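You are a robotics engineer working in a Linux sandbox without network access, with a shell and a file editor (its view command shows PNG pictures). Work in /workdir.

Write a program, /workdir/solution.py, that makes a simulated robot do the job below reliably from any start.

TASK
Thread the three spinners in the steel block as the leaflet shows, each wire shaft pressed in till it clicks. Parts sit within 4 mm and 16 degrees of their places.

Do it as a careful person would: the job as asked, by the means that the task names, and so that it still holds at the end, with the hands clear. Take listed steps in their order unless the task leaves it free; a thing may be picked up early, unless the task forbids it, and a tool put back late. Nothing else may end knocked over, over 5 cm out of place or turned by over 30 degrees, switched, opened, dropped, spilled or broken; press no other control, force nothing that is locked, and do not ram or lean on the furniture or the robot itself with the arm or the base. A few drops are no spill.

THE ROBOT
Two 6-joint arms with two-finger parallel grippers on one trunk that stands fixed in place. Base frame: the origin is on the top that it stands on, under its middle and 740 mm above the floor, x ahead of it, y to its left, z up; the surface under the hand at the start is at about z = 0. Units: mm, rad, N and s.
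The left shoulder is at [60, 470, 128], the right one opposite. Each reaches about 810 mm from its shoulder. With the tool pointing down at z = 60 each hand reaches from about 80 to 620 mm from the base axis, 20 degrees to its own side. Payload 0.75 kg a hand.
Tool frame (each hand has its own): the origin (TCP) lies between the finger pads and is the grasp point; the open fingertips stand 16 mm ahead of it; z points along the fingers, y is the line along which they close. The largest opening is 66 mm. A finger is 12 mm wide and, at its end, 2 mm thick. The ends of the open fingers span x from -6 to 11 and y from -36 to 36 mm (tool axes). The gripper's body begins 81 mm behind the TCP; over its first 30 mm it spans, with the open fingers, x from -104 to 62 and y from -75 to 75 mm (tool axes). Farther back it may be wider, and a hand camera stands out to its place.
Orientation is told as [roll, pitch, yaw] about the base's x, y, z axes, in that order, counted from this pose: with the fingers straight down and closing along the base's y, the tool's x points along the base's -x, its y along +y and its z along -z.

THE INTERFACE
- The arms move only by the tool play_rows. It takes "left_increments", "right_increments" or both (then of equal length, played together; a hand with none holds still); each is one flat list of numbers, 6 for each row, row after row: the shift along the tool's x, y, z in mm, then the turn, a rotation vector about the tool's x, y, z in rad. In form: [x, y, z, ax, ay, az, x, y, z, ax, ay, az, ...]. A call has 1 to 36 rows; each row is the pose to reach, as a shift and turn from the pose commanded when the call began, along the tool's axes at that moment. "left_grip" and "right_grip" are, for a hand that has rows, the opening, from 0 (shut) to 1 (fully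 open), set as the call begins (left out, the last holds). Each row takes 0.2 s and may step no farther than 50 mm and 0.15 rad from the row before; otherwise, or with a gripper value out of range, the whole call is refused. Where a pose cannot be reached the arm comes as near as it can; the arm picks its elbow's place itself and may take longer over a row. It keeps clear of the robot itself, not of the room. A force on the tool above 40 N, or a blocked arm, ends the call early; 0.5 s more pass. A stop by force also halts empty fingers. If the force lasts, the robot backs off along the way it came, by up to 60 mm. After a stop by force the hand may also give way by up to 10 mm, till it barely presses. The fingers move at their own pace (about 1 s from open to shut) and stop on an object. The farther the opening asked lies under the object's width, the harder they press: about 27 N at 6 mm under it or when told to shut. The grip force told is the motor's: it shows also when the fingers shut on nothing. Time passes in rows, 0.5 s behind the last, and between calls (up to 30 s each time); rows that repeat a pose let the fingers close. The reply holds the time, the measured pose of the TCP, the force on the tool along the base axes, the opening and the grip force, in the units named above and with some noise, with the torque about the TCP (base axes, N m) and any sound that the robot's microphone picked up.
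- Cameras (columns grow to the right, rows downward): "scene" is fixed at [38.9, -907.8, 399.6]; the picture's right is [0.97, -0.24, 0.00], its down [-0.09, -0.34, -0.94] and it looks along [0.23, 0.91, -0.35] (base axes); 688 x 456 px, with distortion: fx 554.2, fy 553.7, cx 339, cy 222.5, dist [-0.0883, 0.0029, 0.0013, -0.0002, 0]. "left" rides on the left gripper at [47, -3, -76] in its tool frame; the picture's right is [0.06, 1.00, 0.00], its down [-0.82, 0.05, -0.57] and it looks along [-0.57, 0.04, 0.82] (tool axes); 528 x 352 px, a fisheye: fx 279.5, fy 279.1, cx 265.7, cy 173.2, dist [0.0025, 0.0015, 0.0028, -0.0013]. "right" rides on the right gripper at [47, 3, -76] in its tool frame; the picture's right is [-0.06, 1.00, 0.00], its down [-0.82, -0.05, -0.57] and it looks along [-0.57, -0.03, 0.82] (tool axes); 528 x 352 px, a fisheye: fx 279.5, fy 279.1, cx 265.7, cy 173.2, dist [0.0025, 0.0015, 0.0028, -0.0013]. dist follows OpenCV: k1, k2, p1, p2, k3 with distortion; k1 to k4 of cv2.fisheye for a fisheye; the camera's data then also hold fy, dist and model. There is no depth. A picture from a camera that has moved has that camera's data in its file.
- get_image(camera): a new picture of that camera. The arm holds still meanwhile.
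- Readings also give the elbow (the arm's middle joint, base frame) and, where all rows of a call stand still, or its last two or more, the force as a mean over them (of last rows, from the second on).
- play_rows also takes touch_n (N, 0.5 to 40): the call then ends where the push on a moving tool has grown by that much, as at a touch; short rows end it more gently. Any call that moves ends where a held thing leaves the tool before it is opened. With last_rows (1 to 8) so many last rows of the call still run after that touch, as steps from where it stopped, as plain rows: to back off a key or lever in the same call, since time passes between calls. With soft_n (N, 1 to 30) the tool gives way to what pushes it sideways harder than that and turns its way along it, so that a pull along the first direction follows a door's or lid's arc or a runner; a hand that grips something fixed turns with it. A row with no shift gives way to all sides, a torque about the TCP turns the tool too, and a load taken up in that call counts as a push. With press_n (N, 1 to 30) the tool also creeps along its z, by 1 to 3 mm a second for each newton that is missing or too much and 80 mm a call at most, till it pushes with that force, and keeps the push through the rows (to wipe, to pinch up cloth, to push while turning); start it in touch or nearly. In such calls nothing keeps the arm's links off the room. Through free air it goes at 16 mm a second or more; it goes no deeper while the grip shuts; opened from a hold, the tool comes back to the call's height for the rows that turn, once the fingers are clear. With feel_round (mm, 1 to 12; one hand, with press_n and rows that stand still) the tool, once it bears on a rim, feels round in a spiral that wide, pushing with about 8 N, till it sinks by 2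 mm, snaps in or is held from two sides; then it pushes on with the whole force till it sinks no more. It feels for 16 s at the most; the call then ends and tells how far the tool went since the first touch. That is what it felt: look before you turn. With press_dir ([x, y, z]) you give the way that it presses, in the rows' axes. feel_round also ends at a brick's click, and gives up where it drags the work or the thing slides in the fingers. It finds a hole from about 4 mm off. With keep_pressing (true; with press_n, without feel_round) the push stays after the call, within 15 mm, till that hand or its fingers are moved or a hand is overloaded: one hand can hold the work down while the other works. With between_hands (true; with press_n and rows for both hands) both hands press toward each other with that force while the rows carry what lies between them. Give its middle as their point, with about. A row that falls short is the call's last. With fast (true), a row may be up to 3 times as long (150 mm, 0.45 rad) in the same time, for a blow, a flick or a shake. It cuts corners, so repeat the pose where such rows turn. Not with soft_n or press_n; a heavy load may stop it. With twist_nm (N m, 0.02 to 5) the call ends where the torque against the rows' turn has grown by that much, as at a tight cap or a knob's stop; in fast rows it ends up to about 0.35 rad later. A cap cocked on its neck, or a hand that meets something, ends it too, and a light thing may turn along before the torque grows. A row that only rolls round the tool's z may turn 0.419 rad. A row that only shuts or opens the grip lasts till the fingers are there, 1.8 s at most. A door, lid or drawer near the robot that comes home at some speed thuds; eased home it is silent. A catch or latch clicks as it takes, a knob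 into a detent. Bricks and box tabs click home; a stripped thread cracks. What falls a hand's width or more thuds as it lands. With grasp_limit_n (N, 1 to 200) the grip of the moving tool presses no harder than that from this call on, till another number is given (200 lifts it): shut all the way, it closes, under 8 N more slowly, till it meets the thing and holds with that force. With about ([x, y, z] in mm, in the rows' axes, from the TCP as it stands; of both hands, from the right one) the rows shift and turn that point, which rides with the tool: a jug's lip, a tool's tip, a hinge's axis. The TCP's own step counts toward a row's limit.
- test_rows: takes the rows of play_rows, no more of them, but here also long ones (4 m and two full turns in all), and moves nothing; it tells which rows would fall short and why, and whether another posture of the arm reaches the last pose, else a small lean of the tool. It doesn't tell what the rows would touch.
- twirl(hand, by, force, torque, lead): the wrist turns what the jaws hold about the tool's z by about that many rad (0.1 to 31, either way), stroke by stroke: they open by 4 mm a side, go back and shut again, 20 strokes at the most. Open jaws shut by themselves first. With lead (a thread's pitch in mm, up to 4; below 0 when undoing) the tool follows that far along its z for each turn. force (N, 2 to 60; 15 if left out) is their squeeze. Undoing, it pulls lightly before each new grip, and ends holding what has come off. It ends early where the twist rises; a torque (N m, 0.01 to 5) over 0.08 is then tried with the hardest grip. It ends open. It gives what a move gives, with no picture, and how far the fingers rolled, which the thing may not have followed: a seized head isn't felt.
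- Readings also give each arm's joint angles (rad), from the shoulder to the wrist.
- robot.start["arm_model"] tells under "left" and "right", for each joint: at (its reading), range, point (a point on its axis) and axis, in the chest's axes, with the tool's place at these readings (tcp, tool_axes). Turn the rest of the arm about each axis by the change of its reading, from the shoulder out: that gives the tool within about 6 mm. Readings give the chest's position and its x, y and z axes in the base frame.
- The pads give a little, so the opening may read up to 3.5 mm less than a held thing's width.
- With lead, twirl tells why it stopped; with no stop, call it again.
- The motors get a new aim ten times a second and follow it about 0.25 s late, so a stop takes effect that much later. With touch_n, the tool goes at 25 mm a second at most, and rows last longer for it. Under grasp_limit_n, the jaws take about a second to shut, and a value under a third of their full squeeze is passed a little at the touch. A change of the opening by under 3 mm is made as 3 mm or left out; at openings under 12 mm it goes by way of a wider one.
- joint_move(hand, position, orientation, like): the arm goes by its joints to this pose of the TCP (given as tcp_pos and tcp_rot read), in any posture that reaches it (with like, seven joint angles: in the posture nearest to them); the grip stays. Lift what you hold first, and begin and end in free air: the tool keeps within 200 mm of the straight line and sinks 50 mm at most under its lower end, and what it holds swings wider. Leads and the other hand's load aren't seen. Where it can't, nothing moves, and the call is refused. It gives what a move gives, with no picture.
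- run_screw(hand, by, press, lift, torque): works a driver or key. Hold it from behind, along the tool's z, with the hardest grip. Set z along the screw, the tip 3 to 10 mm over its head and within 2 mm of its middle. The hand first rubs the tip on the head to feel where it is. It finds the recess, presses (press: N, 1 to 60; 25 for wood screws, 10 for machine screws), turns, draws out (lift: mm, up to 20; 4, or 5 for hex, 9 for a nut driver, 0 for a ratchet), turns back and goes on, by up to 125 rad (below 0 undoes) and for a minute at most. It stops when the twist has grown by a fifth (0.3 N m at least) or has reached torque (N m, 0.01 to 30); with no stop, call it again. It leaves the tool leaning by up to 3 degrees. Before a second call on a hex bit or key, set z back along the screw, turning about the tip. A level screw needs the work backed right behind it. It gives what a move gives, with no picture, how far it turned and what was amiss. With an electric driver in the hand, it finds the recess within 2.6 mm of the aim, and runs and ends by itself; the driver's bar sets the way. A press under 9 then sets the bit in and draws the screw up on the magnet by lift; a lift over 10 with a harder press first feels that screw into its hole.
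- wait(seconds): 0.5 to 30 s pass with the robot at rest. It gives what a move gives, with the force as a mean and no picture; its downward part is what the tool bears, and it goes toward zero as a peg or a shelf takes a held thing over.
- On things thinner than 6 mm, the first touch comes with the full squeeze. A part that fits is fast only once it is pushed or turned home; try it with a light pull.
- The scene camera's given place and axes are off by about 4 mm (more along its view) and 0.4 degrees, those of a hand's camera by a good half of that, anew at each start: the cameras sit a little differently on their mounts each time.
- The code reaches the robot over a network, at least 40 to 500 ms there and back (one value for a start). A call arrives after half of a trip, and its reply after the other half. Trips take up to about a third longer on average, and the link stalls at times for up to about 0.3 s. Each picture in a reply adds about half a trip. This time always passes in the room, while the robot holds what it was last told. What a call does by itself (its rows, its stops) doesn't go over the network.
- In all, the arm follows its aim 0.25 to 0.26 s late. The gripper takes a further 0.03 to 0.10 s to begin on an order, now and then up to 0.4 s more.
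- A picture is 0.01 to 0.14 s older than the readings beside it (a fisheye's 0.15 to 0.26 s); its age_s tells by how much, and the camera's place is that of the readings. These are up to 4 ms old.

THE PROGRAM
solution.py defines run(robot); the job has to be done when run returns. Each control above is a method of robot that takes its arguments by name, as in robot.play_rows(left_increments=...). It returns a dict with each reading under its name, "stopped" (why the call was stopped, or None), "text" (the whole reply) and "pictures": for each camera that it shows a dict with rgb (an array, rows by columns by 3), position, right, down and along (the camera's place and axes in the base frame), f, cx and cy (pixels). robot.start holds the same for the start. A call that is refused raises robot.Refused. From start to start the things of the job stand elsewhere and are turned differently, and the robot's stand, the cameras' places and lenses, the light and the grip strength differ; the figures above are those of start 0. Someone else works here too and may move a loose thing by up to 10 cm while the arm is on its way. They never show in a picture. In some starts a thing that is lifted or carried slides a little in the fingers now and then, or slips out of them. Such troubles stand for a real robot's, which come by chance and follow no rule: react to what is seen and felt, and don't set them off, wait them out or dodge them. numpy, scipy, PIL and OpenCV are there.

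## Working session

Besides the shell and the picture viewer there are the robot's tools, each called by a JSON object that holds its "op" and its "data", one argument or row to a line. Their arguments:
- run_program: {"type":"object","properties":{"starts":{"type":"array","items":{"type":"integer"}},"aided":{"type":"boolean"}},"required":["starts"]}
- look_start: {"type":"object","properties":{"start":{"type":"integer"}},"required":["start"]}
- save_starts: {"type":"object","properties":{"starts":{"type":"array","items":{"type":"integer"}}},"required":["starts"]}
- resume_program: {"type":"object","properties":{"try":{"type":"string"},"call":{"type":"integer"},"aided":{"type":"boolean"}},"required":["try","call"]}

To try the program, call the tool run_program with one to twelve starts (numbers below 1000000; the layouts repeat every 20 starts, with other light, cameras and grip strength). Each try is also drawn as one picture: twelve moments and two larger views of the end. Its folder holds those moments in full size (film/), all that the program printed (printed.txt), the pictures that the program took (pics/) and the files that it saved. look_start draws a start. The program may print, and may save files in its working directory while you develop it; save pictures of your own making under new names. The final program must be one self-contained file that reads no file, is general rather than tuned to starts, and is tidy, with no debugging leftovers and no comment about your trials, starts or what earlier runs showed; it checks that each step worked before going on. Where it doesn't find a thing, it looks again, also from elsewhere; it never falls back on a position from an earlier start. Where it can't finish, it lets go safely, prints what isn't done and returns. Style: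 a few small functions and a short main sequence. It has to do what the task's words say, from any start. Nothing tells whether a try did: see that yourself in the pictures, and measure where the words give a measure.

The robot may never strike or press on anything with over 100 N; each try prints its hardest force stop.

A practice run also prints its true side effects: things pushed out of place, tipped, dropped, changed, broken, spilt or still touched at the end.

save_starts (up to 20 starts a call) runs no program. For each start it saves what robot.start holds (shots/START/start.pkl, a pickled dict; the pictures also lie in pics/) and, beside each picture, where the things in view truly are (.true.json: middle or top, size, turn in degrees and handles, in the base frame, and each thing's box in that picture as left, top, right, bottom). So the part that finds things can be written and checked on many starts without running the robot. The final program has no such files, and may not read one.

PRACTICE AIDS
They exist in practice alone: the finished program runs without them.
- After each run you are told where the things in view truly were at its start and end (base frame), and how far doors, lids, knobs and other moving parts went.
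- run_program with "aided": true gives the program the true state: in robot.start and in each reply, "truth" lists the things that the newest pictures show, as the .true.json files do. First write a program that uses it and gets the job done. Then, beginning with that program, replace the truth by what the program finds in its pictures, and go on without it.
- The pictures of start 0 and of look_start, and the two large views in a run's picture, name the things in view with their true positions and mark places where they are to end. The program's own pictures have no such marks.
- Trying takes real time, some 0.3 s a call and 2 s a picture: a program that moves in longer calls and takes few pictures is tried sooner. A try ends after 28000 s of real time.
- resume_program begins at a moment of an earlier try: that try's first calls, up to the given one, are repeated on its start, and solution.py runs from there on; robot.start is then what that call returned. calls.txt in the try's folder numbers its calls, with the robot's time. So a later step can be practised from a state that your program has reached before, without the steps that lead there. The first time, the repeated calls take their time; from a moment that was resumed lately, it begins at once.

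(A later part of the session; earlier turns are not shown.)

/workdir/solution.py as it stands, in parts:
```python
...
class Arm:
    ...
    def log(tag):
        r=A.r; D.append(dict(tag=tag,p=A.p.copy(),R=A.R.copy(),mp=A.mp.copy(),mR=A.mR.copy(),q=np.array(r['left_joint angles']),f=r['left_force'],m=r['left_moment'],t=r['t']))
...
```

```bash
cd /workdir; cat > dev/base1.py <<'E'
import numpy as np, cv2, pickle, time
from scipy.spatial.transform import Rotation as Rot
R0 = np.diag([-1., 1., -1.])
def rpy2R(r): return Rot.from_euler('xyz', r).as_matrix() @ R0
def R2rpy(R): return Rot.from_matrix(R @ R0).as_euler('xyz')
def ori(yaw=0, pitch=0, roll=0): return rpy2R(np.radians([roll, pitch, yaw]))
def rv(v): return Rot.from_rotvec(v).as_matrix()
def logR(R): return Rot.from_matrix(R).as_rotvec()
def Ry(a): c,s=np.cos(a),np.sin(a); return np.array([[c,0,s],[0,1,0],[-s,0,c]])
def Rz(a): c,s=np.cos(a),np.sin(a); return np.array([[c,-s,0],[s,c,0],[0,0,1]])
LO=np.array([-3.054,-1.815,0.035,-3.054,-1.832,-3.054]); HI=np.array([3.054,1.221,3.106,3.054,2.199,3.054])
def fk(q,s,full=False):
    S=np.array([60.,-470.*s,128.]); A=Rz(s*q[0]); B=A@Ry(q[1]); E=S+B@[60,0,300.]
    C=B@Ry(q[2]); W=E+300*C[:,2]; D=C@Rz(s*q[3]); F=D@Ry(q[4]); R=F@Rz(s*q[5]); p=W+199.8*R[:,2]
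    if full:
        ax=np.array([[0,0,s],A[:,1],A[:,1],s*C[:,2],D[:,1],s*F[:,2]]); pt=np.array([S,S,E,W,W,W])
        return p,R,ax,pt
    return p,R
def ik(p,R,s,near=None):
    w=p-199.8*R[:,2]-[60.,-470.*s,128.]; r=np.hypot(w[0],w[1]); d=np.hypot(r,w[2]); U=np.hypot(60,300)
    c=(d*d+U*U-300**2)/(2*d*U)
    if abs(c)>1: return None
    q0=np.arctan2(w[1],w[0]); u=np.arctan2(r,w[2])-np.arccos(c); q1=u-np.arctan2(60,300)
    f=np.arctan2(r-U*np.sin(u),w[2]-U*np.cos(u))
    M=(Rz(q0)@Ry(f)).T@R; out=[]
    for g in (1,-1):
        q=np.array([s*q0,q1,f-q1,s*np.arctan2(g*M[1,2],g*M[0,2]),g*np.arccos(np.clip(M[2,2],-1,1)),s*np.arctan2(g*M[2,1],-g*M[2,0])])
        if (q>=LO).all() and (q<=HI).all(): out.append(q)
    if not out: return None
    near=np.array([0,0,0,0,1.,0]) if near is None else near
    return min(out,key=lambda q:np.abs(q-near).sum())
class Arm:
    def __init__(s, robot, side):
        s.robot, s.side, s.s = robot, side, (1 if side=='right' else -1)
        s.take(robot.start); s.qc = s.q.copy(); s.log=[]
    def take(s, r):
        s.r = r
        s.mp = np.array(r[s.side+'_tcp_pos'], float); s.mR = rpy2R(r[s.side+'_tcp_rot'])
        s.q0 = np.array(r[s.side+'_joint angles'])[[0,1,3,4,5,6]]
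        q=ik(s.mp,s.mR,s.s,s.q0); s.q = s.q0 if q is None or np.abs(q-s.q0).max()>0.02 else q
    def play(s, qs, grip=None, **kw):
        p0,R0_=fk(s.qc,s.s); rows=[]
        for q in qs:
            p,R=fk(q,s.s); rows+=list(R0_.T@(p-p0))+list(logR(R0_.T@R))
        a = {s.side+'_increments': [float(x) for x in rows]}
        if grip is not None: a[s.side+'_grip'] = grip
        qb=s.qc.copy(); mb=s.q.copy()
        r = s.robot.play_rows(**a, **kw); s.qc=np.array(qs[-1]); s.take(r)
        s.log.append(dict(qb=qb,mb=mb,qs=np.array(qs),q=s.q.copy(),q0=s.q0.copy(),t=r['t'],f=r[s.side+'_force'],m=r[s.side+'_moment']))
        if r['stopped']: print('STOP', r['stopped'])
        if 'short' in r['text']: print(r['text'])
        return r
    def goq(s, q, step=35, turn=0.12, **kw):
        T=[fk(s.qc+(q-s.qc)*t,s.s) for t in np.linspace(0,1,11)]
        n=int(np.ceil(10*max(max(np.linalg.norm(a[0]-b[0])/step,np.linalg.norm(logR(a[1].T@b[1]))/turn) for a,b in zip(T,T[1:]))+1e-9))
        qs=[s.qc+(q-s.qc)*(i+1)/n for i in range(n)]
        for i in range(0,n,36): r=s.play(qs[i:i+36],**kw)
        return r
    def go(s,p,R,**kw):
        return s.goq(ik(np.array(p,float),R,s.s,s.qc),**kw)
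PICS=[]
def snap(A, tag=''):
    r = A.robot.get_image(camera=A.side); A.take(r)
    PICS.append(dict(side=A.side,q=A.q.copy(),q0=A.q0.copy(),qc=A.qc.copy(),p=A.mp,R=A.mR,pic=r['pictures'][A.side],tag=tag,truth=r.get('truth'),t=r['t'],opening=r[A.side+'_opening'],f=r[A.side+'_force'],m=r[A.side+'_moment']))
    return PICS[-1]
E
cat dev/base1.py > solution.py; cat >> solution.py <<'E'
def run(robot):
    L,R=Arm(robot,'left'),Arm(robot,'right'); rng=np.random.default_rng(1)
    L.go([260,400,260],ori(0)); R.go([260,-400,260],ori(0))
    for A in (L,R):
        n=0
        while n<36:
            p=np.array([rng.uniform(200,400),-A.s*rng.uniform(-80,380),rng.uniform(225,280)])
            Rt=rv(np.r_[rng.normal(0,0.35,2),0])@ori(rng.uniform(-80,80)+A.s*30,rng.uniform(-20,20))
            q=ik(p,Rt,A.s,A.qc)
            if q is None or q[4]<0.4 or q[1]>1.0 or q[2]<0.4 or (q<LO+.1).any() or (q>HI-.1).any(): continue
            look=Rt@[-.57,0,.82]; cam=p+Rt@[47,0,-76]
            if look[2]>-0.6: continue
            hit=cam-look*cam[2]/look[2]
            if not(220<hit[0]<520 and abs(hit[1])<380): continue
            ok=True
            for t in np.linspace(0,1,9):
                pp,RR=fk(A.qc+(q-A.qc)*t,A.s)
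                for c in ([0,0,16],[-104,0,-81],[62,0,-81],[0,75,-81],[0,-75,-81],[0,0,-200]):
                    x=pp+RR@c
                    if x[2]<200 or x[0]>500 or x[0]<130: ok=False
            if not ok: continue
            A.goq(q); robot.wait(seconds=1); snap(A,'far'); n+=1
            if n%6==0:
                for k in range(4):
                    A.goq(q+rng.choice([-1,1],6)*0.06); A.goq(q); robot.wait(seconds=1); snap(A,'rep')
        A.go([260,-400*A.s,280],ori(0))
    pickle.dump((PICS,L.log,R.log),open('D.pkl','wb'))
E
```

```text
(no output)
```

{"op": "run_program", "data": {
  "starts": [1,9,12],
  "aided": true
}}

```text
start 1: the program crashed; ended at 9 s after 5 calls; force stops 0; side effects: none; picture: runs/006_start1/film.png
truly, at the start (base frame, mm): steel threading block middle [345.0, -17.0, 11.0], turned -66.0 degrees; spinner skirt middle [294.0, 195.0, 38.0], turned 72.0 degrees; brass bullet weight middle [270.0, 340.0, 25.0], turned 135.0 degrees; spinner bead middle [266.0, -394.0, 26.0], turned -68.0 degrees; spinner bead middle [232.0, -309.0, 26.0], turned -68.0 degrees; spinner blade middle [366.0, -393.0, 9.0], turned 51.0 degrees; spinner bead middle [289.0, -311.0, 26.0], turned -68.0 degrees; spinner skirt middle [373.0, 185.0, 36.0], turned -92.0 degrees; brass bullet weight middle [264.0, 243.0, 25.0], turned -78.0 degrees; spinner bead middle [306.0, -353.0, 26.0], turned -68.0 degrees; spinner blade middle [460.0, -356.0, 7.0], turned 113.0 degrees; spinner bead middle [214.0, -266.0, 26.0], turned -68.0 degrees; spinner skirt middle [396.0, 338.0, 36.0], turned -42.0 degrees; brass bullet weight middle [324.0, 276.0, 25.0], turned -171.0 degrees; spinner bead middle [271.0, -268.0, 26.0],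 turned -68.0 degrees; spinner blade middle [385.0, -197.0, 9.0], turned 111.0 degrees
truly, at the end (base frame, mm): steel threading block middle [345.0, -17.0, 11.0], turned -66.0 degrees; spinner skirt middle [294.0, 195.0, 38.0], turned 72.0 degrees; brass bullet weight middle [270.0, 340.0, 25.0], turned 135.0 degrees; spinner bead middle [266.0, -394.0, 26.0], turned -68.0 degrees; spinner bead middle [232.0, -309.0, 26.0], turned -68.0 degrees; spinner blade middle [366.0, -393.0, 9.0], turned 51.0 degrees; spinner bead middle [289.0, -311.0, 26.0], turned -68.0 degrees; spinner skirt middle [373.0, 185.0, 36.0], turned -92.0 degrees; brass bullet weight middle [264.0, 243.0, 25.0], turned -78.0 degrees; spinner bead middle [306.0, -353.0, 26.0], turned -68.0 degrees; spinner blade middle [460.0, -356.0, 7.0], turned 113.0 degrees; spinner bead middle [214.0, -266.0, 26.0], turned -68.0 degrees; spinner skirt middle [396.0, 338.0, 36.0], turned -42.0 degrees; brass bullet weight middle [324.0, 276.0, 25.0], turned -171.0 degrees; spinner bead middle [271.0, -268.0, 26.0], turned -68.0 degrees; spinner blade middle [385.0, -197.0, 9.0], turned 111.0 degrees
Traceback (most recent call last):
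  File "solution.py", line 87, in run
    A.goq(q); robot.wait(seconds=1); snap(A,'far'); n+=1
                                     ~~~~^^^^^^^^^
  File "solution.py", line 63, in snap
    r = A.robot.get_image(camera=A.side); A.take(r)
                                          ~~~~~~^^^
  File "solution.py", line 38, in take
    s.mp = np.array(r[s.side+'_tcp_pos'], float); s.mR = rpy2R(r[s.side+'_tcp_rot'])
                    ~^^^^^^^^^^^^^^^^^^^
KeyError: 'left_tcp_pos'

start 9: the program crashed; ended at 9 s after 5 calls; force stops 0; side effects: none; picture: runs/006_start9/film.png
truly, at the start (base frame, mm): steel threading block middle [331.0, -10.0, 11.0], turned 166.0 degrees; spinner skirt middle [266.0, 299.0, 36.0], turned -100.0 degrees; brass bullet weight middle [303.0, 200.0, 25.0], turned 59.0 degrees; spinner bead middle [232.0, -376.0, 26.0], turned -96.0 degrees; spinner bead middle [241.0, -284.0, 26.0], turned -96.0 degrees; spinner blade middle [340.0, -329.0, 17.0], turned 2.0 degrees; spinner bead middle [290.0, -312.0, 26.0], turned -96.0 degrees; spinner skirt middle [350.0, 166.0, 41.0], turned -83.0 degrees; brass bullet weight middle [342.0, 354.0, 7.0], turned 177.0 degrees; spinner bead middle [286.0, -358.0, 26.0], turned -96.0 degrees; spinner blade middle [430.0, -370.0, 9.0], turned 58.0 degrees; spinner bead middle [246.0, -238.0, 26.0], turned -96.0 degrees; spinner skirt middle [378.0, 410.0, 12.0], turned -26.0 degrees; brass bullet weight middle [354.0, 287.0, 25.0], turned 12.0 degrees; spinner bead middle [295.0, -267.0, 26.0], turned -96.0 degrees; spinner blade middle [281.0, -387.0, 17.0], turned 143.0 degrees
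truly, at the end (base frame, mm): steel threading block middle [331.0, -10.0, 11.0], turned 166.0 degrees; spinner skirt middle [266.0, 299.0, 36.0], turned -100.0 degrees; brass bullet weight middle [303.0, 200.0, 25.0], turned 59.0 degrees; spinner bead middle [232.0, -376.0, 26.0], turned -96.0 degrees; spinner bead middle [241.0, -284.0, 26.0], turned -96.0 degrees; spinner blade middle [340.0, -329.0, 17.0], turned 2.0 degrees; spinner bead middle [290.0, -312.0, 26.0], turned -96.0 degrees; spinner skirt middle [350.0, 166.0, 41.0], turned -83.0 degrees; brass bullet weight middle [342.0, 354.0, 7.0], turned 177.0 degrees; spinner bead middle [286.0, -358.0, 26.0], turned -96.0 degrees; spinner blade middle [430.0, -370.0, 9.0], turned 58.0 degrees; spinner bead middle [246.0, -238.0, 26.0], turned -96.0 degrees; spinner skirt middle [378.0, 410.0, 12.0], turned -26.0 degrees; brass bullet weight middle [354.0, 287.0, 25.0], turned 12.0 degrees; spinner bead middle [295.0, -267.0, 26.0], turned -96.0 degrees; spinner blade middle [281.0, -387.0, 17.0], turned 143.0 degrees
Traceback (most recent call last):
  File "solution.py", line 87, in run
    A.goq(q); robot.wait(seconds=1); snap(A,'far'); n+=1
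                                     ~~~~^^^^^^^^^
  File "solution.py", line 63, in snap
    r = A.robot.get_image(camera=A.side); A.take(r)
                                          ~~~~~~^^^
  File "solution.py", line 38, in take
    s.mp = np.array(r[s.side+'_tcp_pos'], float); s.mR = rpy2R(r[s.side+'_tcp_rot'])
                    ~^^^^^^^^^^^^^^^^^^^
KeyError: 'left_tcp_pos'

start 12: the program crashed; ended at 11 s after 5 calls; force stops 0; side effects: none; picture: runs/006_start12/film.png
truly, at the start (base frame, mm): steel threading block middle [281.0, 22.0, 11.0], turned 123.0 degrees; spinner skirt middle [222.0, 285.0, 36.0], turned -79.0 degrees; brass bullet weight middle [178.0, 394.0, 25.0], turned 123.0 degrees; spinner bead middle [220.0, -295.0, 26.0], turned -91.0 degrees; spinner bead middle [221.0, -203.0, 26.0], turned -91.0 degrees; spinner blade middle [410.0, -198.0, 6.0], turned -171.0 degrees; spinner bead middle [273.0, -227.0, 26.0], turned -91.0 degrees; spinner skirt middle [282.0, 263.0, 36.0], turned 156.0 degrees; brass bullet weight middle [334.0, 205.0, 25.0], turned 151.0 degrees; spinner bead middle [272.0, -273.0, 26.0], turned -91.0 degrees; spinner blade middle [339.0, -369.0, 5.0], turned 4.0 degrees; spinner bead middle [222.0, -157.0, 26.0], turned -91.0 degrees; spinner skirt middle [225.0, 375.0, 36.0], turned -24.0 degrees; brass bullet weight middle [386.0, 356.0, 7.0], turned -91.0 degrees; spinner bead middle [274.0, -181.0, 26.0], turned -91.0 degrees; spinner blade middle [261.0, -329.0, 9.0], turned -55.0 degrees
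truly, at the end (base frame, mm): steel threading block middle [281.0, 22.0, 11.0], turned 123.0 degrees; spinner skirt middle [222.0, 285.0, 36.0], turned -79.0 degrees; brass bullet weight middle [178.0, 394.0, 25.0], turned 123.0 degrees; spinner bead middle [220.0, -295.0, 26.0], turned -91.0 degrees; spinner bead middle [221.0, -203.0, 26.0], turned -91.0 degrees; spinner blade middle [410.0, -198.0, 6.0], turned -171.0 degrees; spinner bead middle [273.0, -227.0, 26.0], turned -91.0 degrees; spinner skirt middle [282.0, 263.0, 36.0], turned 156.0 degrees; brass bullet weight middle [334.0, 205.0, 25.0], turned 151.0 degrees; spinner bead middle [272.0, -273.0, 26.0], turned -91.0 degrees; spinner blade middle [339.0, -369.0, 5.0], turned 4.0 degrees; spinner bead middle [222.0, -157.0, 26.0], turned -91.0 degrees; spinner skirt middle [225.0, 375.0, 36.0], turned -24.0 degrees; brass bullet weight middle [386.0, 356.0, 7.0], turned -91.0 degrees; spinner bead middle [274.0, -181.0, 26.0], turned -91.0 degrees; spinner blade middle [261.0, -329.0, 9.0], turned -55.0 degrees
Traceback (most recent call last):
  File "solution.py", line 87, in run
    A.goq(q); robot.wait(seconds=1); snap(A,'far'); n+=1
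                                     ~~~~^^^^^^^^^
  File "solution.py", line 63, in snap
    r = A.robot.get_image(camera=A.side); A.take(r)
                                          ~~~~~~^^^
  File "solution.py", line 38, in take
    s.mp = np.array(r[s.side+'_tcp_pos'], float); s.mR = rpy2R(r[s.side+'_tcp_rot'])
                    ~^^^^^^^^^^^^^^^^^^^
KeyError: 'left_tcp_pos'
```

```bash
cd /workdir; ls runs; ls -la --time-style=full-iso runs/*start*/D.pkl
```

```text
002_start1
003_start0
005_start1
005_start2
006_start1
006_start12
006_start9
-rw-r--r-- 1 agent agent 91509 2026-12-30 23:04:23.731625239 +0000 runs/005_start1/D.pkl
-rw-r--r-- 1 agent agent 91509 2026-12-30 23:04:18.887625062 +0000 runs/005_start2/D.pkl
```

```bash
cd /workdir; sed -i "s/    r = A.robot.get_image(camera=A.side); A.take(r)/    w = A.robot.wait(seconds=0.5); A.take(w); r = {**w, **A.robot.get_image(camera=A.side)}/" dev/base1.py solution.py; sed -i 's/ robot.wait(seconds=1);//' solution.py; grep -n "wait" solution.py
```

```text
63:    w = A.robot.wait(seconds=0.5); A.take(w); r = {**w, **A.robot.get_image(camera=A.side)}
```

{"op": "run_program", "data": {
  "starts": [1,9],
  "aided": true
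}}

```text
start 1: the program ran to its end; ended at 489 s after 412 calls; force stops 0; side effects: none; picture: runs/007_start1/film.png
truly, at the start (base frame, mm): steel threading block middle [345.0, -17.0, 11.0], turned -66.0 degrees; spinner skirt middle [294.0, 195.0, 38.0], turned 72.0 degrees; brass bullet weight middle [270.0, 340.0, 25.0], turned 135.0 degrees; spinner bead middle [266.0, -394.0, 26.0], turned -68.0 degrees; spinner bead middle [232.0, -309.0, 26.0], turned -68.0 degrees; spinner blade middle [366.0, -393.0, 9.0], turned 51.0 degrees; spinner bead middle [289.0, -311.0, 26.0], turned -68.0 degrees; spinner skirt middle [373.0, 185.0, 36.0], turned -92.0 degrees; brass bullet weight middle [264.0, 243.0, 25.0], turned -78.0 degrees; spinner bead middle [306.0, -353.0, 26.0], turned -68.0 degrees; spinner blade middle [460.0, -356.0, 7.0], turned 113.0 degrees; spinner bead middle [214.0, -266.0, 26.0], turned -68.0 degrees; spinner skirt middle [396.0, 338.0, 36.0], turned -42.0 degrees; brass bullet weight middle [324.0, 276.0, 25.0], turned -171.0 degrees; spinner bead middle [271.0, -268.0, 26.0], turned -68.0 degrees; spinner blade middle [385.0, -197.0, 9.0], turned 111.0 degrees
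truly, at the end (base frame, mm): steel threading block middle [345.0, -17.0, 11.0], turned -66.0 degrees; spinner skirt middle [294.0, 195.0, 38.0], turned 72.0 degrees; brass bullet weight middle [270.0, 340.0, 25.0], turned 135.0 degrees; spinner bead middle [266.0, -394.0, 26.0], turned -68.0 degrees; spinner bead middle [232.0, -309.0, 26.0], turned -68.0 degrees; spinner blade middle [366.0, -393.0, 9.0], turned 51.0 degrees; spinner bead middle [289.0, -311.0, 26.0], turned -68.0 degrees; spinner skirt middle [373.0, 185.0, 36.0], turned -92.0 degrees; brass bullet weight middle [264.0, 243.0, 25.0], turned -78.0 degrees; spinner bead middle [306.0, -353.0, 26.0], turned -68.0 degrees; spinner blade middle [460.0, -356.0, 7.0], turned 113.0 degrees; spinner bead middle [214.0, -266.0, 26.0], turned -68.0 degrees; spinner skirt middle [396.0, 338.0, 36.0], turned -42.0 degrees; brass bullet weight middle [324.0, 276.0, 25.0], turned -171.0 degrees; spinner bead middle [271.0, -268.0, 26.0], turned -68.0 degrees; spinner blade middle [385.0, -197.0, 9.0], turned 111.0 degrees

start 9: the program ran to its end; ended at 443 s after 412 calls; force stops 0; side effects: none; picture: runs/007_start9/film.png
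truly, at the start (base frame, mm): steel threading block middle [331.0, -10.0, 11.0], turned 166.0 degrees; spinner skirt middle [266.0, 299.0, 36.0], turned -100.0 degrees; brass bullet weight middle [303.0, 200.0, 25.0], turned 59.0 degrees; spinner bead middle [232.0, -376.0, 26.0], turned -96.0 degrees; spinner bead middle [241.0, -284.0, 26.0], turned -96.0 degrees; spinner blade middle [340.0, -329.0, 17.0], turned 2.0 degrees; spinner bead middle [290.0, -312.0, 26.0], turned -96.0 degrees; spinner skirt middle [350.0, 166.0, 41.0], turned -83.0 degrees; brass bullet weight middle [342.0, 354.0, 7.0], turned 177.0 degrees; spinner bead middle [286.0, -358.0, 26.0], turned -96.0 degrees; spinner blade middle [430.0, -370.0, 9.0], turned 58.0 degrees; spinner bead middle [246.0, -238.0, 26.0], turned -96.0 degrees; spinner skirt middle [378.0, 410.0, 12.0], turned -26.0 degrees; brass bullet weight middle [354.0, 287.0, 25.0], turned 12.0 degrees; spinner bead middle [295.0, -267.0, 26.0], turned -96.0 degrees; spinner blade middle [281.0, -387.0, 17.0], turned 143.0 degrees
truly, at the end (base frame, mm): steel threading block middle [331.0, -10.0, 11.0], turned 166.0 degrees; spinner skirt middle [266.0, 299.0, 36.0], turned -100.0 degrees; brass bullet weight middle [303.0, 200.0, 25.0], turned 59.0 degrees; spinner bead middle [232.0, -376.0, 26.0], turned -96.0 degrees; spinner bead middle [241.0, -284.0, 26.0], turned -96.0 degrees; spinner blade middle [340.0, -329.0, 17.0], turned 2.0 degrees; spinner bead middle [290.0, -312.0, 26.0], turned -96.0 degrees; spinner skirt middle [350.0, 166.0, 41.0], turned -83.0 degrees; brass bullet weight middle [342.0, 354.0, 7.0], turned 177.0 degrees; spinner bead middle [286.0, -358.0, 26.0], turned -96.0 degrees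; spinner blade middle [430.0, -370.0, 9.0], turned 58.0 degrees; spinner bead middle [246.0, -238.0, 26.0], turned -96.0 degrees; spinner skirt middle [378.0, 410.0, 12.0], turned -26.0 degrees; brass bullet weight middle [354.0, 287.0, 25.0], turned 12.0 degrees; spinner bead middle [295.0, -267.0, 26.0], turned -96.0 degrees; spinner blade middle [281.0, -387.0, 17.0], turned 143.0 degrees
```

```bash
cd /workdir; ls runs
```

```text
002_start1
003_start0
005_start1
005_start2
006_start1
006_start12
006_start9
007_start1
007_start9
```

```bash
cd /workdir; cat > dev/cam.py <<'E'
import numpy as np
F=np.array([279.5,279.1]); C=np.array([265.7,173.2]); K=[0.0025,0.0015,0.0028,-0.0013]
def dist(t): t2=t*t; return t*(1+t2*(K[0]+t2*(K[1]+t2*(K[2]+t2*K[3]))))
def proj(X):
    r=np.hypot(X[...,0],X[...,1])+1e-12; t=np.arctan2(r,X[...,2])
    return X[...,:2]*(dist(t)/r)[...,None]*F+C
def unproj(u):
    m=(np.asarray(u,float)-C)/F; d=np.linalg.norm(m,axis=-1)+1e-12; t=d.copy()
    for _ in range(5): t=t-(dist(t)-d)
    return np.concatenate([m*(np.sin(t)/d)[...,None],np.cos(t)[...,None]],-1)
def campose(pic):
    M=np.array([pic['right'],pic['down'],pic['along']]).T; u,_,v=np.linalg.svd(M)
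    return np.array(pic['position'],float),u@v
E
cat > dev/sfm_match.py <<'E'
import sys,pickle,cv2,numpy as np
sys.path.insert(0,'/workdir/dev')
from cam import *
run=sys.argv[1]
P=pickle.load(open(run+'/D.pkl','rb'))[0]
masks={}
for side in ('left','right'):
    G=np.array([cv2.cvtColor(p['pic']['rgb'],cv2.COLOR_RGB2GRAY) for p in P if p['side']==side])
    m=np.percentile(G,80,axis=0)<65
    masks[side]=~cv2.dilate(m.astype(np.uint8),np.ones((13,13),np.uint8)).astype(bool)
sift=cv2.SIFT_create(1500,contrastThreshold=0.02,enable_precise_upscale=True)
Fe=[]
for p in P:
    g=cv2.cvtColor(p['pic']['rgb'],cv2.COLOR_RGB2GRAY)
    k,d=sift.detectAndCompute(g,masks[p['side']].astype(np.uint8))
    u=np.array([x.pt for x in k]); d=np.sqrt(d/d.sum(1,keepdims=True))
    c,R=campose(p['pic']); Fe.append((u,d.astype(np.float32),c,R,unproj(u)))
print('feat',np.mean([len(f[0]) for f in Fe]))
off=np.cumsum([0]+[len(f[0]) for f in Fe]); par=np.arange(off[-1])
def find(a):
    while par[a]!=a: par[a]=par[par[a]]; a=par[a]
    return a
for i in range(len(P)):
  for j in range(i):
    a,b=Fe[i],Fe[j]; S=a[1]@b[1].T
    r=np.arange(len(S)); m=S.argmax(1); s1=S[r,m]; mutual=S.argmax(0)[m]==r; S[r,m]=0; s2=S.max(1)
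    ok=mutual&(np.sqrt(np.maximum(2-2*s1,0))<0.7*np.sqrt(2-2*s2))&(s1>0.93)&(a[4][:,2]>0.3)&(b[4][m,2]>0.3)
    if ok.sum()<15: continue
    ia=r[ok]; ib=m[ok]; x=a[4][ia]; y=b[4][ib]
    E,inl=cv2.findEssentialMat(x[:,:2]/x[:,2:],y[:,:2]/y[:,2:],np.eye(3),cv2.RANSAC,0.999,0.004)
    if inl is None or inl.sum()<15: continue
    for s,t in zip(ia[inl[:,0]>0],ib[inl[:,0]>0]): par[find(off[i]+s)]=find(off[j]+t)
root=np.array([find(a) for a in range(off[-1])]); img=np.repeat(np.arange(len(P)),np.diff(off)); U=np.vstack([f[0] for f in Fe])
obs=[];X=[]
order=np.argsort(root); 
for grp in np.split(order,np.flatnonzero(np.diff(root[order]))+1):
    if len(grp)<4: continue
    ii,cnt=np.unique(img[grp],return_counts=True); grp=grp[np.isin(img[grp],ii[cnt==1])]
    if len(grp)<4: continue
    D=np.array([Fe[img[g]][3]@unproj(U[g]) for g in grp]); c=np.array([Fe[img[g]][2] for g in grp])
    if np.ptp(c,axis=0).max()<40: continue
    A=np.eye(3)-D[:,:,None]*D[:,None,:]; x=np.linalg.solve(A.sum(0),np.einsum('nij,nj->i',A,c))
    v=x-c; ang=np.arccos(np.clip((v*D).sum(1)/np.linalg.norm(v,axis=1),-1,1))
    if np.median(ang)>0.12 or abs(x[2]-100)>300: continue
    for g,a in zip(grp,ang):
        if a<0.2: obs.append((img[g],len(X),*U[g]))
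    X.append(x)
obs=np.array(obs); print('pts',len(X),'obs',len(obs),np.bincount(obs[:,0].astype(int),minlength=len(P)))
pickle.dump((obs,np.array(X)),open(run+'/tracks.pkl','wb'))
E
cat > dev/ba.py <<'E'
import sys,pickle,numpy as np,scipy.sparse as sp
sys.path.insert(0,'/workdir/dev')
from cam import *; from base1 import *
def solve(posefn,x0,sig,obs,X,iters=25,verbose=False):
    """posefn(x)->(c[n,3],R[n,3,3]); returns x,X,res"""
    im=obs[:,0].astype(int); pt=obs[:,1].astype(int); U=obs[:,2:]; x=x0.copy(); X=X.copy(); n=len(obs); nP=len(X)
    for it in range(iters):
        c,R=posefn(x); nc=len(c)
        Jc=np.zeros((nc,6,len(x)))
        if getattr(posefn,'jac',None): Jc=posefn.jac(x)
        else:
          for k in range(len(x)):
            d=np.zeros(len(x)); d[k]=sig[k]*1e-4; c2,R2=posefn(x+d)
            Jc[:,:3,k]=(c2-c)/d[k]; Jc[:,3:,k]=Rot.from_matrix(R2@R.transpose(0,2,1)).as_rotvec()/d[k]
        V=X[pt]-c[im]; Y=np.einsum('nji,nj->ni',R[im],V); u=proj(Y); r=U-u
        Jy=np.stack([(proj(Y+np.eye(3)[k]*1e-3)-u)/1e-3 for k in range(3)],-1); JX=Jy@R[im].transpose(0,2,1)
        Jp=np.concatenate([-JX,np.cross(JX,V[:,None,:])],-1)
        e=np.linalg.norm(r,axis=1); s=max(0.4,20*0.55**it); w=1/(1+(e/s)**2)/0.3**2
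        rows=np.arange(2*n).reshape(n,2); sw=np.sqrt(w)[:,None,None]
        A=sp.csr_matrix(((Jp*sw).ravel(),(np.repeat(rows.ravel(),6),(im[:,None,None]*6+np.arange(6)+0*rows[:,:,None]).ravel())),(2*n,6*nc))
        B=sp.csr_matrix(((JX*sw).ravel(),(np.repeat(rows.ravel(),3),(pt[:,None,None]*3+np.arange(3)+0*rows[:,:,None]).ravel())),(2*n,3*nP))
        rr=(r*sw[:,:,0]).ravel()
        H=np.zeros((nP,3,3)); np.add.at(H,pt,(JX*sw).transpose(0,2,1)@(JX*sw)); Hi=sp.block_diag(list(np.linalg.inv(H+1e-4*np.eye(3))),format='csr')
        W=A.T@B; S=(A.T@A-W@Hi@W.T).toarray(); g=A.T@rr-W@(Hi@(B.T@rr)); J=Jc.reshape(6*nc,-1)
        N=J.T@S@J+np.diag(1/sig**2); dx=np.linalg.solve(N,J.T@g-(x-x0)/sig**2)
        X+=(Hi@(B.T@rr-W.T@(J@dx))).reshape(-1,3); x+=dx
    return x,X,e,np.sqrt(np.diag(np.linalg.inv(N)))
E
cat > dev/t3.py <<'E'
from ba import *
np.set_printoptions(precision=2,suppress=True,linewidth=200,sign=' ',floatmode='fixed')
run=sys.argv[1]; P=pickle.load(open(run+'/D.pkl','rb'))[0]; obs,X=pickle.load(open(run+'/tracks.pkl','rb'))
c0=np.array([campose(p['pic'])[0] for p in P]); Rc0=np.array([campose(p['pic'])[1] for p in P]); n=len(P)
def free(x): x=x.reshape(n,6); return c0+x[:,:3],rv(x[:,3:])@Rc0
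free.jac=lambda x: np.eye(6*n).reshape(n,6,6*n)
x,X1,e,sd=solve(free,np.zeros(6*n),np.tile([10,10,10,.05,.05,.05],n),obs,X)
print('free: median',np.median(e),'inl',(e<1).mean())
c,R=free(x); pickle.dump((c,R,X1,e),open(run+'/free.pkl','wb'))
cnt=np.bincount(obs[e<1,0].astype(int),minlength=n)
for i,p in enumerate(P):
    if i%60>21: continue
    dR=R[i]@Rc0[i].T; tp=c[i]+dR@(p['p']-c0[i])
    print(p['side'][0],p['tag'],cnt[i],p['q'],'tcp err',tp-p['p'],'rot(tool)',np.degrees(p['R'].T@logR(dR)))
E
cd dev; for s in 1 9; do python3 sfm_match.py ../runs/007_start$s & done; wait; time python3 t3.py ../runs/007_start1
```

```text
feat 551.65
pts 1691 obs 16870 [106 114 184 137  95 104 111 114 101 111  41  63 126 160 124 113 141 149
 155 115 116 129  84 152  81 188 171 187 167 179 151  69 102  88  65 217
 198 205 216 188  99  63 122 144 176 100  71  78 102  86 202  69 148 127
  86 161 165 141 162 144 123 113 238  77 160 120 142 122 114 123 130  74
  50 231 187 144 139 125 140 166 166 265 126 150 147 174 142 169 166 145
 265 107 138  44 160 138 152 151 160 134 225 101  50  78 128 278 270 247
 270 283  91 113  35 247 135 151 141 147 150 150]
feat 490.34166666666664
pts 1753 obs 18400 [ 98 103 200 197  66 129 117 121 108 106  62 114 161 174 195 211 230 233
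 209 208 154 141  81 172 113 198 176 187 186 182 160  52 160 161 119 224
 223 233 213 209  74  74 113 186 195 119 109 120 153 132 250  60 259 133
 102 194 176 189 179 191 157 141 196  64 248  83  88  92  85  86 111  92
  68 207 144 129 145 110 131 150 279 248 122 163 115 197 186 193 196 181
 239 141 117  62 130 117 123 118 116 106 187 166  69  97  85 302 280 300
 291 316  60 146  16 224  98 141 136 145 132 139]
free: median 0.37498744415803087 inl 0.743864848844102
l far 81 [ 0.17 -0.07  1.74  0.38  1.90 -0.59] tcp err [ 3.71  5.79 -7.00] rot(tool) [-3.70  2.07 -0.76]
l far 86 [ 0.87  0.24  1.29  0.12  1.93 -0.12] tcp err [ 5.01  4.39 -3.95] rot(tool) [-4.09  0.29 -0.89]
l far 141 [ 1.15  0.11  1.46 -0.21  1.56 -0.02] tcp err [ 5.02  3.12  0.63] rot(tool) [-3.75 -0.49  0.40]
l far 113 [ 0.29 -0.19  1.70  0.29  1.41 -1.61] tcp err [ 5.10  2.82 -3.69] rot(tool) [-0.42  3.14  1.06]
l far 60 [ 0.30  0.05  1.53  0.38  1.84  0.65] tcp err [ 0.90  4.07 -5.37] rot(tool) [-3.12 -2.33 -0.47]
l far 70 [ 0.51  0.02  1.55  0.44  1.92  0.42] tcp err [ 2.20  5.24 -6.85] rot(tool) [-3.88 -1.44 -0.87]
l rep 73 [ 0.51 -0.01  1.56  0.45  1.93  0.41] tcp err [ 2.67  5.72 -7.60] rot(tool) [-3.84 -1.37 -0.85]
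l rep 80 [ 0.52  0.03  1.54  0.44  1.93  0.41] tcp err [ 2.51  5.78 -6.98] rot(tool) [-3.88 -1.40 -0.88]
l rep 67 [ 0.51 -0.01  1.55  0.44  1.94  0.42] tcp err [ 2.58  5.55 -7.24] rot(tool) [-3.82 -1.39 -0.90]
l rep 70 [ 0.51  0.02  1.57  0.44  1.92  0.41] tcp err [ 2.41  5.59 -6.67] rot(tool) [-3.89 -1.38 -0.89]
l far 30 [ 0.42 -0.09  1.59 -0.05  1.92  0.17] tcp err [ 4.03  4.57 -1.84] rot(tool) [-3.64 -1.52 -0.81]
l far 30 [ 1.16 -0.19  1.96 -0.65  1.76  0.26] tcp err [ 8.56 -0.30  4.89] rot(tool) [-3.48 -2.40 -0.85]
l far 89 [ 0.54 -0.32  1.83  0.19  1.70 -0.37] tcp err [ 6.72  7.12 -5.24] rot(tool) [-3.77  1.00  0.04]
l far 117 [ 1.12 -0.09  1.66 -0.08  1.47 -0.43] tcp err [ 7.87  3.83 -2.33] rot(tool) [-3.50  0.96  0.81]
l far 80 [ 1.16  0.09  1.46  0.13  1.06  1.81] tcp err [-2.95  3.73 -5.08] rot(tool) [ 0.37 -2.06  1.92]
l far 80 [ 1.08  0.12  1.28 -0.01  1.45  1.73] tcp err [-1.51  3.00 -3.65] rot(tool) [ 0.68 -2.86  0.89]
l rep 104 [ 1.08  0.11  1.28 -0.02  1.45  1.73] tcp err [-1.11  3.32 -3.60] rot(tool) [ 0.73 -2.80  0.94]
l rep 112 [ 1.08  0.11  1.29 -0.01  1.46  1.73] tcp err [-1.24  3.31 -4.11] rot(tool) [ 0.73 -2.85  0.94]
l rep 114 [ 1.07  0.11  1.30 -0.02  1.44  1.73] tcp err [-1.04  3.10 -3.68] rot(tool) [ 0.75 -2.84  0.92]
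l rep 78 [ 1.07  0.15  1.29 -0.01  1.44  1.73] tcp err [-1.13  2.73 -3.09] rot(tool) [ 0.62 -2.85  0.86]
l far 83 [ 1.27  0.44  1.00 -0.04  1.26  2.02] tcp err [-4.90  3.80 -4.35] rot(tool) [ 1.24 -2.21  1.44]
l far 89 [ 1.04  0.11  1.30 -0.25  1.85 -0.78] tcp err [ 6.43  1.27  0.33] rot(tool) [-3.34  2.11 -0.58]
r far 98 [ 0.80  0.14  1.33  0.39  1.28  1.48] tcp err [-1.86 -2.58 -0.49] rot(tool) [ 2.40  1.33 -1.47]
r far 92 [ 0.78 -0.02  1.53  0.17  1.40 -1.07] tcp err [-4.87 -4.42 -1.05] rot(tool) [-2.90 -0.07 -1.26]
r far 166 [ 0.33 -0.07  1.51  0.07  1.74 -0.58] tcp err [-11.76   3.67  -0.02] rot(tool) [-2.98  1.29 -1.51]
r far 57 [ 0.63 -0.01  1.61  0.10  1.96  0.25] tcp err [-5.65  2.03  5.60] rot(tool) [-1.37  2.99 -2.24]
r far 107 [ 1.25  0.36  0.90 -0.11  1.89  0.65] tcp err [ 2.38 -6.58  1.87] rot(tool) [ 0.59  3.24 -1.58]
r far 88 [ 0.72  0.21  1.36 -0.39  1.99  0.05] tcp err [-8.73  0.75  2.46] rot(tool) [-2.17  3.31 -1.79]
r rep 105 [ 0.72  0.17  1.38 -0.39  1.97  0.05] tcp err [-9.00  1.25  1.97] rot(tool) [-1.98  3.36 -1.65]
r rep 94 [ 0.72  0.18  1.38 -0.38  1.98  0.05] tcp err [-8.92  1.37  2.28] rot(tool) [-1.99  3.38 -1.64]
r rep 77 [ 0.73  0.21  1.38 -0.39  1.98  0.05] tcp err [-8.82  1.13  2.37] rot(tool) [-2.08  3.35 -1.69]
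r rep 86 [ 0.72  0.20  1.38 -0.39  1.97  0.05] tcp err [-9.38  1.12  2.05] rot(tool) [-1.99  3.25 -1.59]
r far 80 [ 0.40 -0.46  2.05  0.20  1.38  0.81] tcp err [-7.31  7.40 -0.91] rot(tool) [ 0.96  2.99 -1.17]
r far 49 [ 0.83  0.48  0.84  0.53  2.04  0.60] tcp err [ 1.98 -7.17  5.80] rot(tool) [ 0.16  2.83 -2.63]
r far 35 [ 0.59  0.41  1.13  0.54  1.90  1.01] tcp err [-3.28 -2.76  6.25] rot(tool) [ 1.26  2.36 -2.54]
r far 181 [ 1.20  0.14  1.41 -0.37  1.88  0.78] tcp err [-1.12 -3.74  1.85] rot(tool) [ 0.86  3.70 -1.43]
r far 142 [ 0.91 -0.26  1.81  0.16  1.26  1.40] tcp err [-2.03 -0.50 -1.68] rot(tool) [ 2.29  1.77 -1.10]
r far 106 [ 0.34 -0.15  1.67  0.16  1.95 -0.39] tcp err [-7.99  5.50  4.48] rot(tool) [-2.85  1.87 -2.08]
r rep 103 [ 0.34 -0.16  1.68  0.16  1.95 -0.39] tcp err [-8.68  5.49  4.34] rot(tool) [-2.84  1.78 -2.04]
r rep 95 [ 0.34 -0.14  1.67  0.16  1.96 -0.40] tcp err [-8.37  5.76  4.36] rot(tool) [-2.84  1.80 -2.07]
r rep 106 [ 0.34 -0.14  1.67  0.16  1.95 -0.40] tcp err [-8.30  5.70  4.35] rot(tool) [-2.86  1.78 -2.07]
r rep 120 [ 0.34 -0.15  1.65  0.16  1.96 -0.40] tcp err [-8.95  5.09  3.78] rot(tool) [-2.80  1.70 -2.10]
r far 116 [ 1.18  0.16  1.23 -0.02  1.45  0.83] tcp err [ 1.74 -5.45 -0.99] rot(tool) [ 1.26  2.75 -1.08]
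r far 206 [ 0.44 -0.28  1.77  0.15  1.65 -0.30] tcp err [-9.36  3.41 -0.45] rot(tool) [-2.45  1.90 -1.59]
real	0m3.492s
user	0m6.261s
sys	0m0.202s
```

```bash
cd /workdir/dev; cat > t4.py <<'E'
from ba import *
np.set_printoptions(precision=2,suppress=True,linewidth=220,sign=' ',floatmode='fixed')
run=sys.argv[1]; P=pickle.load(open(run+'/D.pkl','rb'))[0]; obs,X=pickle.load(open(run+'/tracks.pkl','rb'))
cf,Rf,X1,e0=pickle.load(open(run+'/free.pkl','rb')); obs=obs[e0<1.2]
n=len(P); S=np.array([1 if p['side']=='right' else -1 for p in P]); Q=np.array([p['q'] for p in P]); DQ=np.array([p['qc']-p['q'] for p in P])
c0=np.array([campose(p['pic'])[0] for p in P]); Rc0=np.array([campose(p['pic'])[1] for p in P])
AX=[];PT=[];TAU=[];TP=[]
for q,s in zip(Q,S):
    p,R,ax,pt=fk(q,s,True); AX.append(ax); PT.append(pt); TP.append(p)
    E,W=pt[2],pt[3]; ms=[(0.8,(pt[1]+2*E)/3,1),(0.75,(E+W)/2,2),(1.0,W+R@[0,0,70],4),(0.1,W+R@[-60,0,100],5)]
    TAU.append([sum(ax[j]@np.cross(c-pt[j],[0,0,-9.81*m])/1000 for m,c,k in ms if k>=j) for j in range(6)])
AX=np.array(AX);PT=np.array(PT);TAU=np.array(TAU);TP=np.array(TP); Rt=np.array([p['R'] for p in P])
def twistmodel(terms):
    # each term: (name, per-view twist basis [n,6] (v at origin, w), sigma)
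    B=np.stack([t[1] for t in terms],-1); sig=np.array([t[2] for t in terms])
    def f(x):
        T=B@x; dR=rv(T[:,3:]); return TP+np.einsum('nij,nj->ni',dR,c0-TP)+T[:,:3],dR@Rc0
    return f,sig
def rot(ax,pt): return np.hstack([np.cross(ax,TP-pt),ax])
def tr(v): return np.hstack([v,0*v])
def build(opts):
    T=[]
    for s,nm in((-1,'L'),(1,'R')):
        m=(S==s)[:,None]*1.
        J=[rot(AX[:,j],PT[:,j])*m for j in range(6)]
        for j in range(6): T.append((f'{nm}off{j}',J[j]/57.3,3))
        for k in range(3): T.append((f'{nm}camr{k}',rot(Rt[:,:,k],c0)*m/57.3,0.3)); 
        for k in range(3): T.append((f'{nm}camt{k}',tr(Rt[:,:,k])*m,2))
        if 'flex' in opts:
            for j in (1,2,3,4): T.append((f'{nm}flex{j}',J[j]*TAU[:,j:j+1]/57.3,2))
        if 'scale' in opts:
            for j in range(6): T.append((f'{nm}sc{j}',J[j]*(Q[:,j:j+1]-Q[:,j].mean())/57.3,2))
        if 'sin' in opts:
            for j in range(6):
                for fn in (np.sin,np.cos): T.append((f'{nm}{fn.__name__}{j}',J[j]*fn(Q[:,j:j+1])/57.3,2))
        if 'lash' in opts:
            for j in range(6): T.append((f'{nm}lash{j}',J[j]*np.tanh(TAU[:,j:j+1]/0.02)/57.3,1)) if j in(3,4,5) else 0
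        if 'dir' in opts:
            for j in range(6): T.append((f'{nm}dir{j}',J[j]*(DQ[:,j:j+1]-DQ[:,j].mean())/DQ[:,j].std()/57.3,1))
        if 'base' in opts:
            for k in range(3): T.append((f'{nm}baset{k}',tr(np.tile(np.eye(3)[k],(n,1)))*m,3))
            for k in range(2): T.append((f'{nm}baser{k}',rot(np.tile(np.eye(3)[k],(n,1)),PT[:,0])*m/57.3,1))
        if 'len' in opts:
            T.append((f'{nm}len1',tr((PT[:,2]-PT[:,1])/306)*m,3)); T.append((f'{nm}len2',tr((PT[:,3]-PT[:,2])/300)*m,3))
    return T
for opts in [a.split(',') for a in sys.argv[2:]]:
    T=build(opts); f,sig=twistmodel(T); x,X2,e,sd=solve(f,np.zeros(len(T)),sig,obs,X1,iters=14)
    print(opts,'median %.3f rms %.3f'%(np.median(e),np.sqrt(np.mean(np.minimum(e,3)**2))),'(free %.3f)'%np.median(e0[e0<1.2]))
    if 'v' in opts: print('  '.join(f'{t[0]}={a:.2f}({b:.2f})' for t,a,b in zip(T,x,sd)))
E
python3 t3.py ../runs/007_start9 | head -1; python3 t4.py ../runs/007_start1 none,v flex scale sin lash dir base len flex,lash flex,scale flex,base flex,scale,sin,lash,dir,base,len,v
```

```text
free: median 0.3199386210707908 inl 0.7732608695652174
['none', 'v'] median 0.335 rms 0.539 (free 0.262)
Loff0=1.54(0.01)  Loff1=-0.11(0.01)  Loff2=-0.22(0.01)  Loff3=-3.01(0.00)  Loff4=-0.22(0.01)  Loff5=1.30(0.29)  Lcamr0=-0.23(0.01)  Lcamr1=0.07(0.01)  Lcamr2=-0.00(0.29)  Lcamt0=2.34(0.05)  Lcamt1=1.89(0.25)  Lcamt2=-2.13(0.04)  Roff0=-1.01(0.01)  Roff1=-0.30(0.01)  Roff2=-0.79(0.01)  Roff3=1.34(0.00)  Roff4=4.02(0.01)  Roff5=-2.28(0.29)  Rcamr0=0.05(0.01)  Rcamr1=-0.09(0.01)  Rcamr2=-0.23(0.29)  Rcamt0=1.92(0.04)  Rcamt1=1.16(0.25)  Rcamt2=-1.33(0.04)
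['flex'] median 0.328 rms 0.529 (free 0.262)
['scale'] median 0.326 rms 0.526 (free 0.262)
['sin'] median 0.322 rms 0.517 (free 0.262)
['lash'] median 0.331 rms 0.532 (free 0.262)
['dir'] median 0.323 rms 0.531 (free 0.262)
['base'] median 0.331 rms 0.527 (free 0.262)
['len'] median 0.334 rms 0.537 (free 0.262)
['flex', 'lash'] median 0.328 rms 0.524 (free 0.262)
['flex', 'scale'] median 0.323 rms 0.523 (free 0.262)
['flex', 'base'] median 0.320 rms 0.516 (free 0.262)
['flex', 'scale', 'sin', 'lash', 'dir', 'base', 'len', 'v'] median 0.295 rms 0.491 (free 0.262)
Loff0=2.53(0.17)  Loff1=-0.54(0.19)  Loff2=0.26(0.26)  Loff3=-3.06(0.05)  Loff4=0.08(0.10)  Loff5=1.30(0.29)  Lcamr0=-0.24(0.01)  Lcamr1=0.08(0.01)  Lcamr2=0.03(0.29)  Lcamt0=1.19(0.13)  Lcamt1=1.89(0.25)  Lcamt2=-4.53(0.33)  Lflex1=0.17(0.04)  Lflex2=-0.17(0.06)  Lflex3=0.05(0.12)  Lflex4=0.09(0.07)  Lsc0=-0.69(0.29)  Lsc1=-0.62(0.83)  Lsc2=-0.48(0.27)  Lsc3=-1.11(0.46)  Lsc4=0.68(0.54)  Lsc5=-0.05(0.02)  Lsin0=0.66(0.22)  Lcos0=-0.38(0.21)  Lsin1=-0.57(0.91)  Lcos1=-0.53(0.15)  Lsin2=0.22(0.08)  Lcos2=-0.49(0.27)  Lsin3=1.14(0.47)  Lcos3=0.03(0.04)  Lsin4=-0.17(0.06)  Lcos4=0.77(0.55)  Lsin5=0.04(0.03)  Lcos5=-0.00(0.01)  Llash3=0.00(0.00)  Llash4=-0.01(0.00)  Llash5=0.04(0.01)  Ldir0=-0.00(0.00)  Ldir1=-0.01(0.00)  Ldir2=-0.00(0.00)  Ldir3=-0.00(0.00)  Ldir4=-0.00(0.00)  Ldir5=-0.00(0.00)  Lbaset0=8.86(2.21)  Lbaset1=-10.60(2.05)  Lbaset2=0.47(2.06)  Lbaser0=0.35(0.15)  Lbaser1=-1.69(0.18)  Llen1=-5.70(0.72)  Llen2=-6.23(0.68)  Roff0=-2.36(0.17)  Roff1=-1.44(0.20)  Roff2=0.65(0.28)  Roff3=0.75(0.04)  Roff4=4.00(0.06)  Roff5=-2.37(0.29)  Rcamr0=0.06(0.01)  Rcamr1=-0.07(0.01)  Rcamr2=-0.10(0.29)  Rcamt0=0.55(0.13)  Rcamt1=1.50(0.25)  Rcamt2=-4.21(0.31)  Rflex1=0.14(0.05)  Rflex2=-0.22(0.07)  Rflex3=0.86(0.15)  Rflex4=-0.26(0.07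)  Rsc0=-0.48(0.15)  Rsc1=0.34(0.58)  Rsc2=-0.37(0.23)  Rsc3=3.10(0.42)  Rsc4=0.16(0.71)  Rsc5=-0.03(0.03)  Rsin0=0.53(0.13)  Rcos0=-0.43(0.10)  Rsin1=-1.26(0.65)  Rcos1=0.07(0.14)  Rsin2=-0.17(0.05)  Rcos2=-0.30(0.22)  Rsin3=-2.80(0.44)  Rcos3=0.75(0.05)  Rsin4=0.17(0.10)  Rcos4=0.52(0.73)  Rsin5=0.06(0.04)  Rcos5=0.02(0.02)  Rlash3=-0.03(0.00)  Rlash4=-0.02(0.00)  Rlash5=-0.03(0.01)  Rdir0=-0.01(0.00)  Rdir1=-0.02(0.00)  Rdir2=-0.01(0.00)  Rdir3=-0.00(0.00)  Rdir4=-0.00(0.00)  Rdir5=0.00(0.00)  Rbaset0=-9.21(2.08)  Rbaset1=10.40(1.85)  Rbaset2=-0.60(2.08)  Rbaser0=0.38(0.15)  Rbaser1=-1.11(0.18)  Rlen1=-7.27(0.67)  Rlen2=-6.54(0.65)
```

```bash
cd /workdir
cat dev/base1.py > solution.py; cat >> solution.py <<'E'
def run(robot):
    A=Arm(robot,'left'); rng=np.random.default_rng(1); marks=[]
    Arm(robot,'right').go([260,-400,260],ori(0))
    for p,R in (([300,60,250],ori(-50)),([300,0,250],ori(-60,-45))):
        A.go(p,R); q=A.qc.copy()
        marks.append(len(A.log))
        st=np.array([1.5,3,2.5,2,2,2])*1e-3
        for sg,n in ((1,20),(-1,30),(1,26)):
            for i in range(n): A.play([A.qc+sg*st])
        marks.append(len(A.log))
        for sg in (1,-1):
          for n in (1,3):
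            for k in range(6):
                t=q+rng.normal(0,0.002,6); b=t-sg*np.array([.025,.07,.05,.03,.035,.03])
                A.play([b,b]); A.play([b+(t-b)*(i+1)/n for i in range(n)])
        marks.append(len(A.log))
        for k in range(5): A.play([A.qc]*5)
    pickle.dump((A.log,marks),open('D.pkl','wb'))
E
cat > dev/t5.py <<'E'
import pickle,numpy as np,sys
from base1 import *
np.set_printoptions(precision=1,suppress=True,linewidth=250,sign=' ',floatmode='fixed')
L,m=pickle.load(open(sys.argv[1]+'/D.pkl','rb'))
for a,b,c in (m[:3],m[3:]):
    q=np.array([l['q'] for l in L]); qc=np.array([l['qs'][-1] for l in L])
    print('posture',np.degrees(q[a]))
    for j in range(6): print('lag',j,' '.join('%d'%round(x) for x in (qc-q)[a:b,j]*1000))
    for g in range(4):
        e=(qc-q)[b+g*12+1:b+g*12+12:2]*1000; ep=np.array([fk(qc[i],-1)[0]-fk(q[i],-1)[0] for i in range(b+g*12+1,b+g*12+12,2)])
        print('approach',g,e.mean(0),'sd',e.std(0),'pos sd',ep.std(0))
    print('creep',(qc-q)[c-1:c+5]*1000)
E
```

```text
(no output)
```

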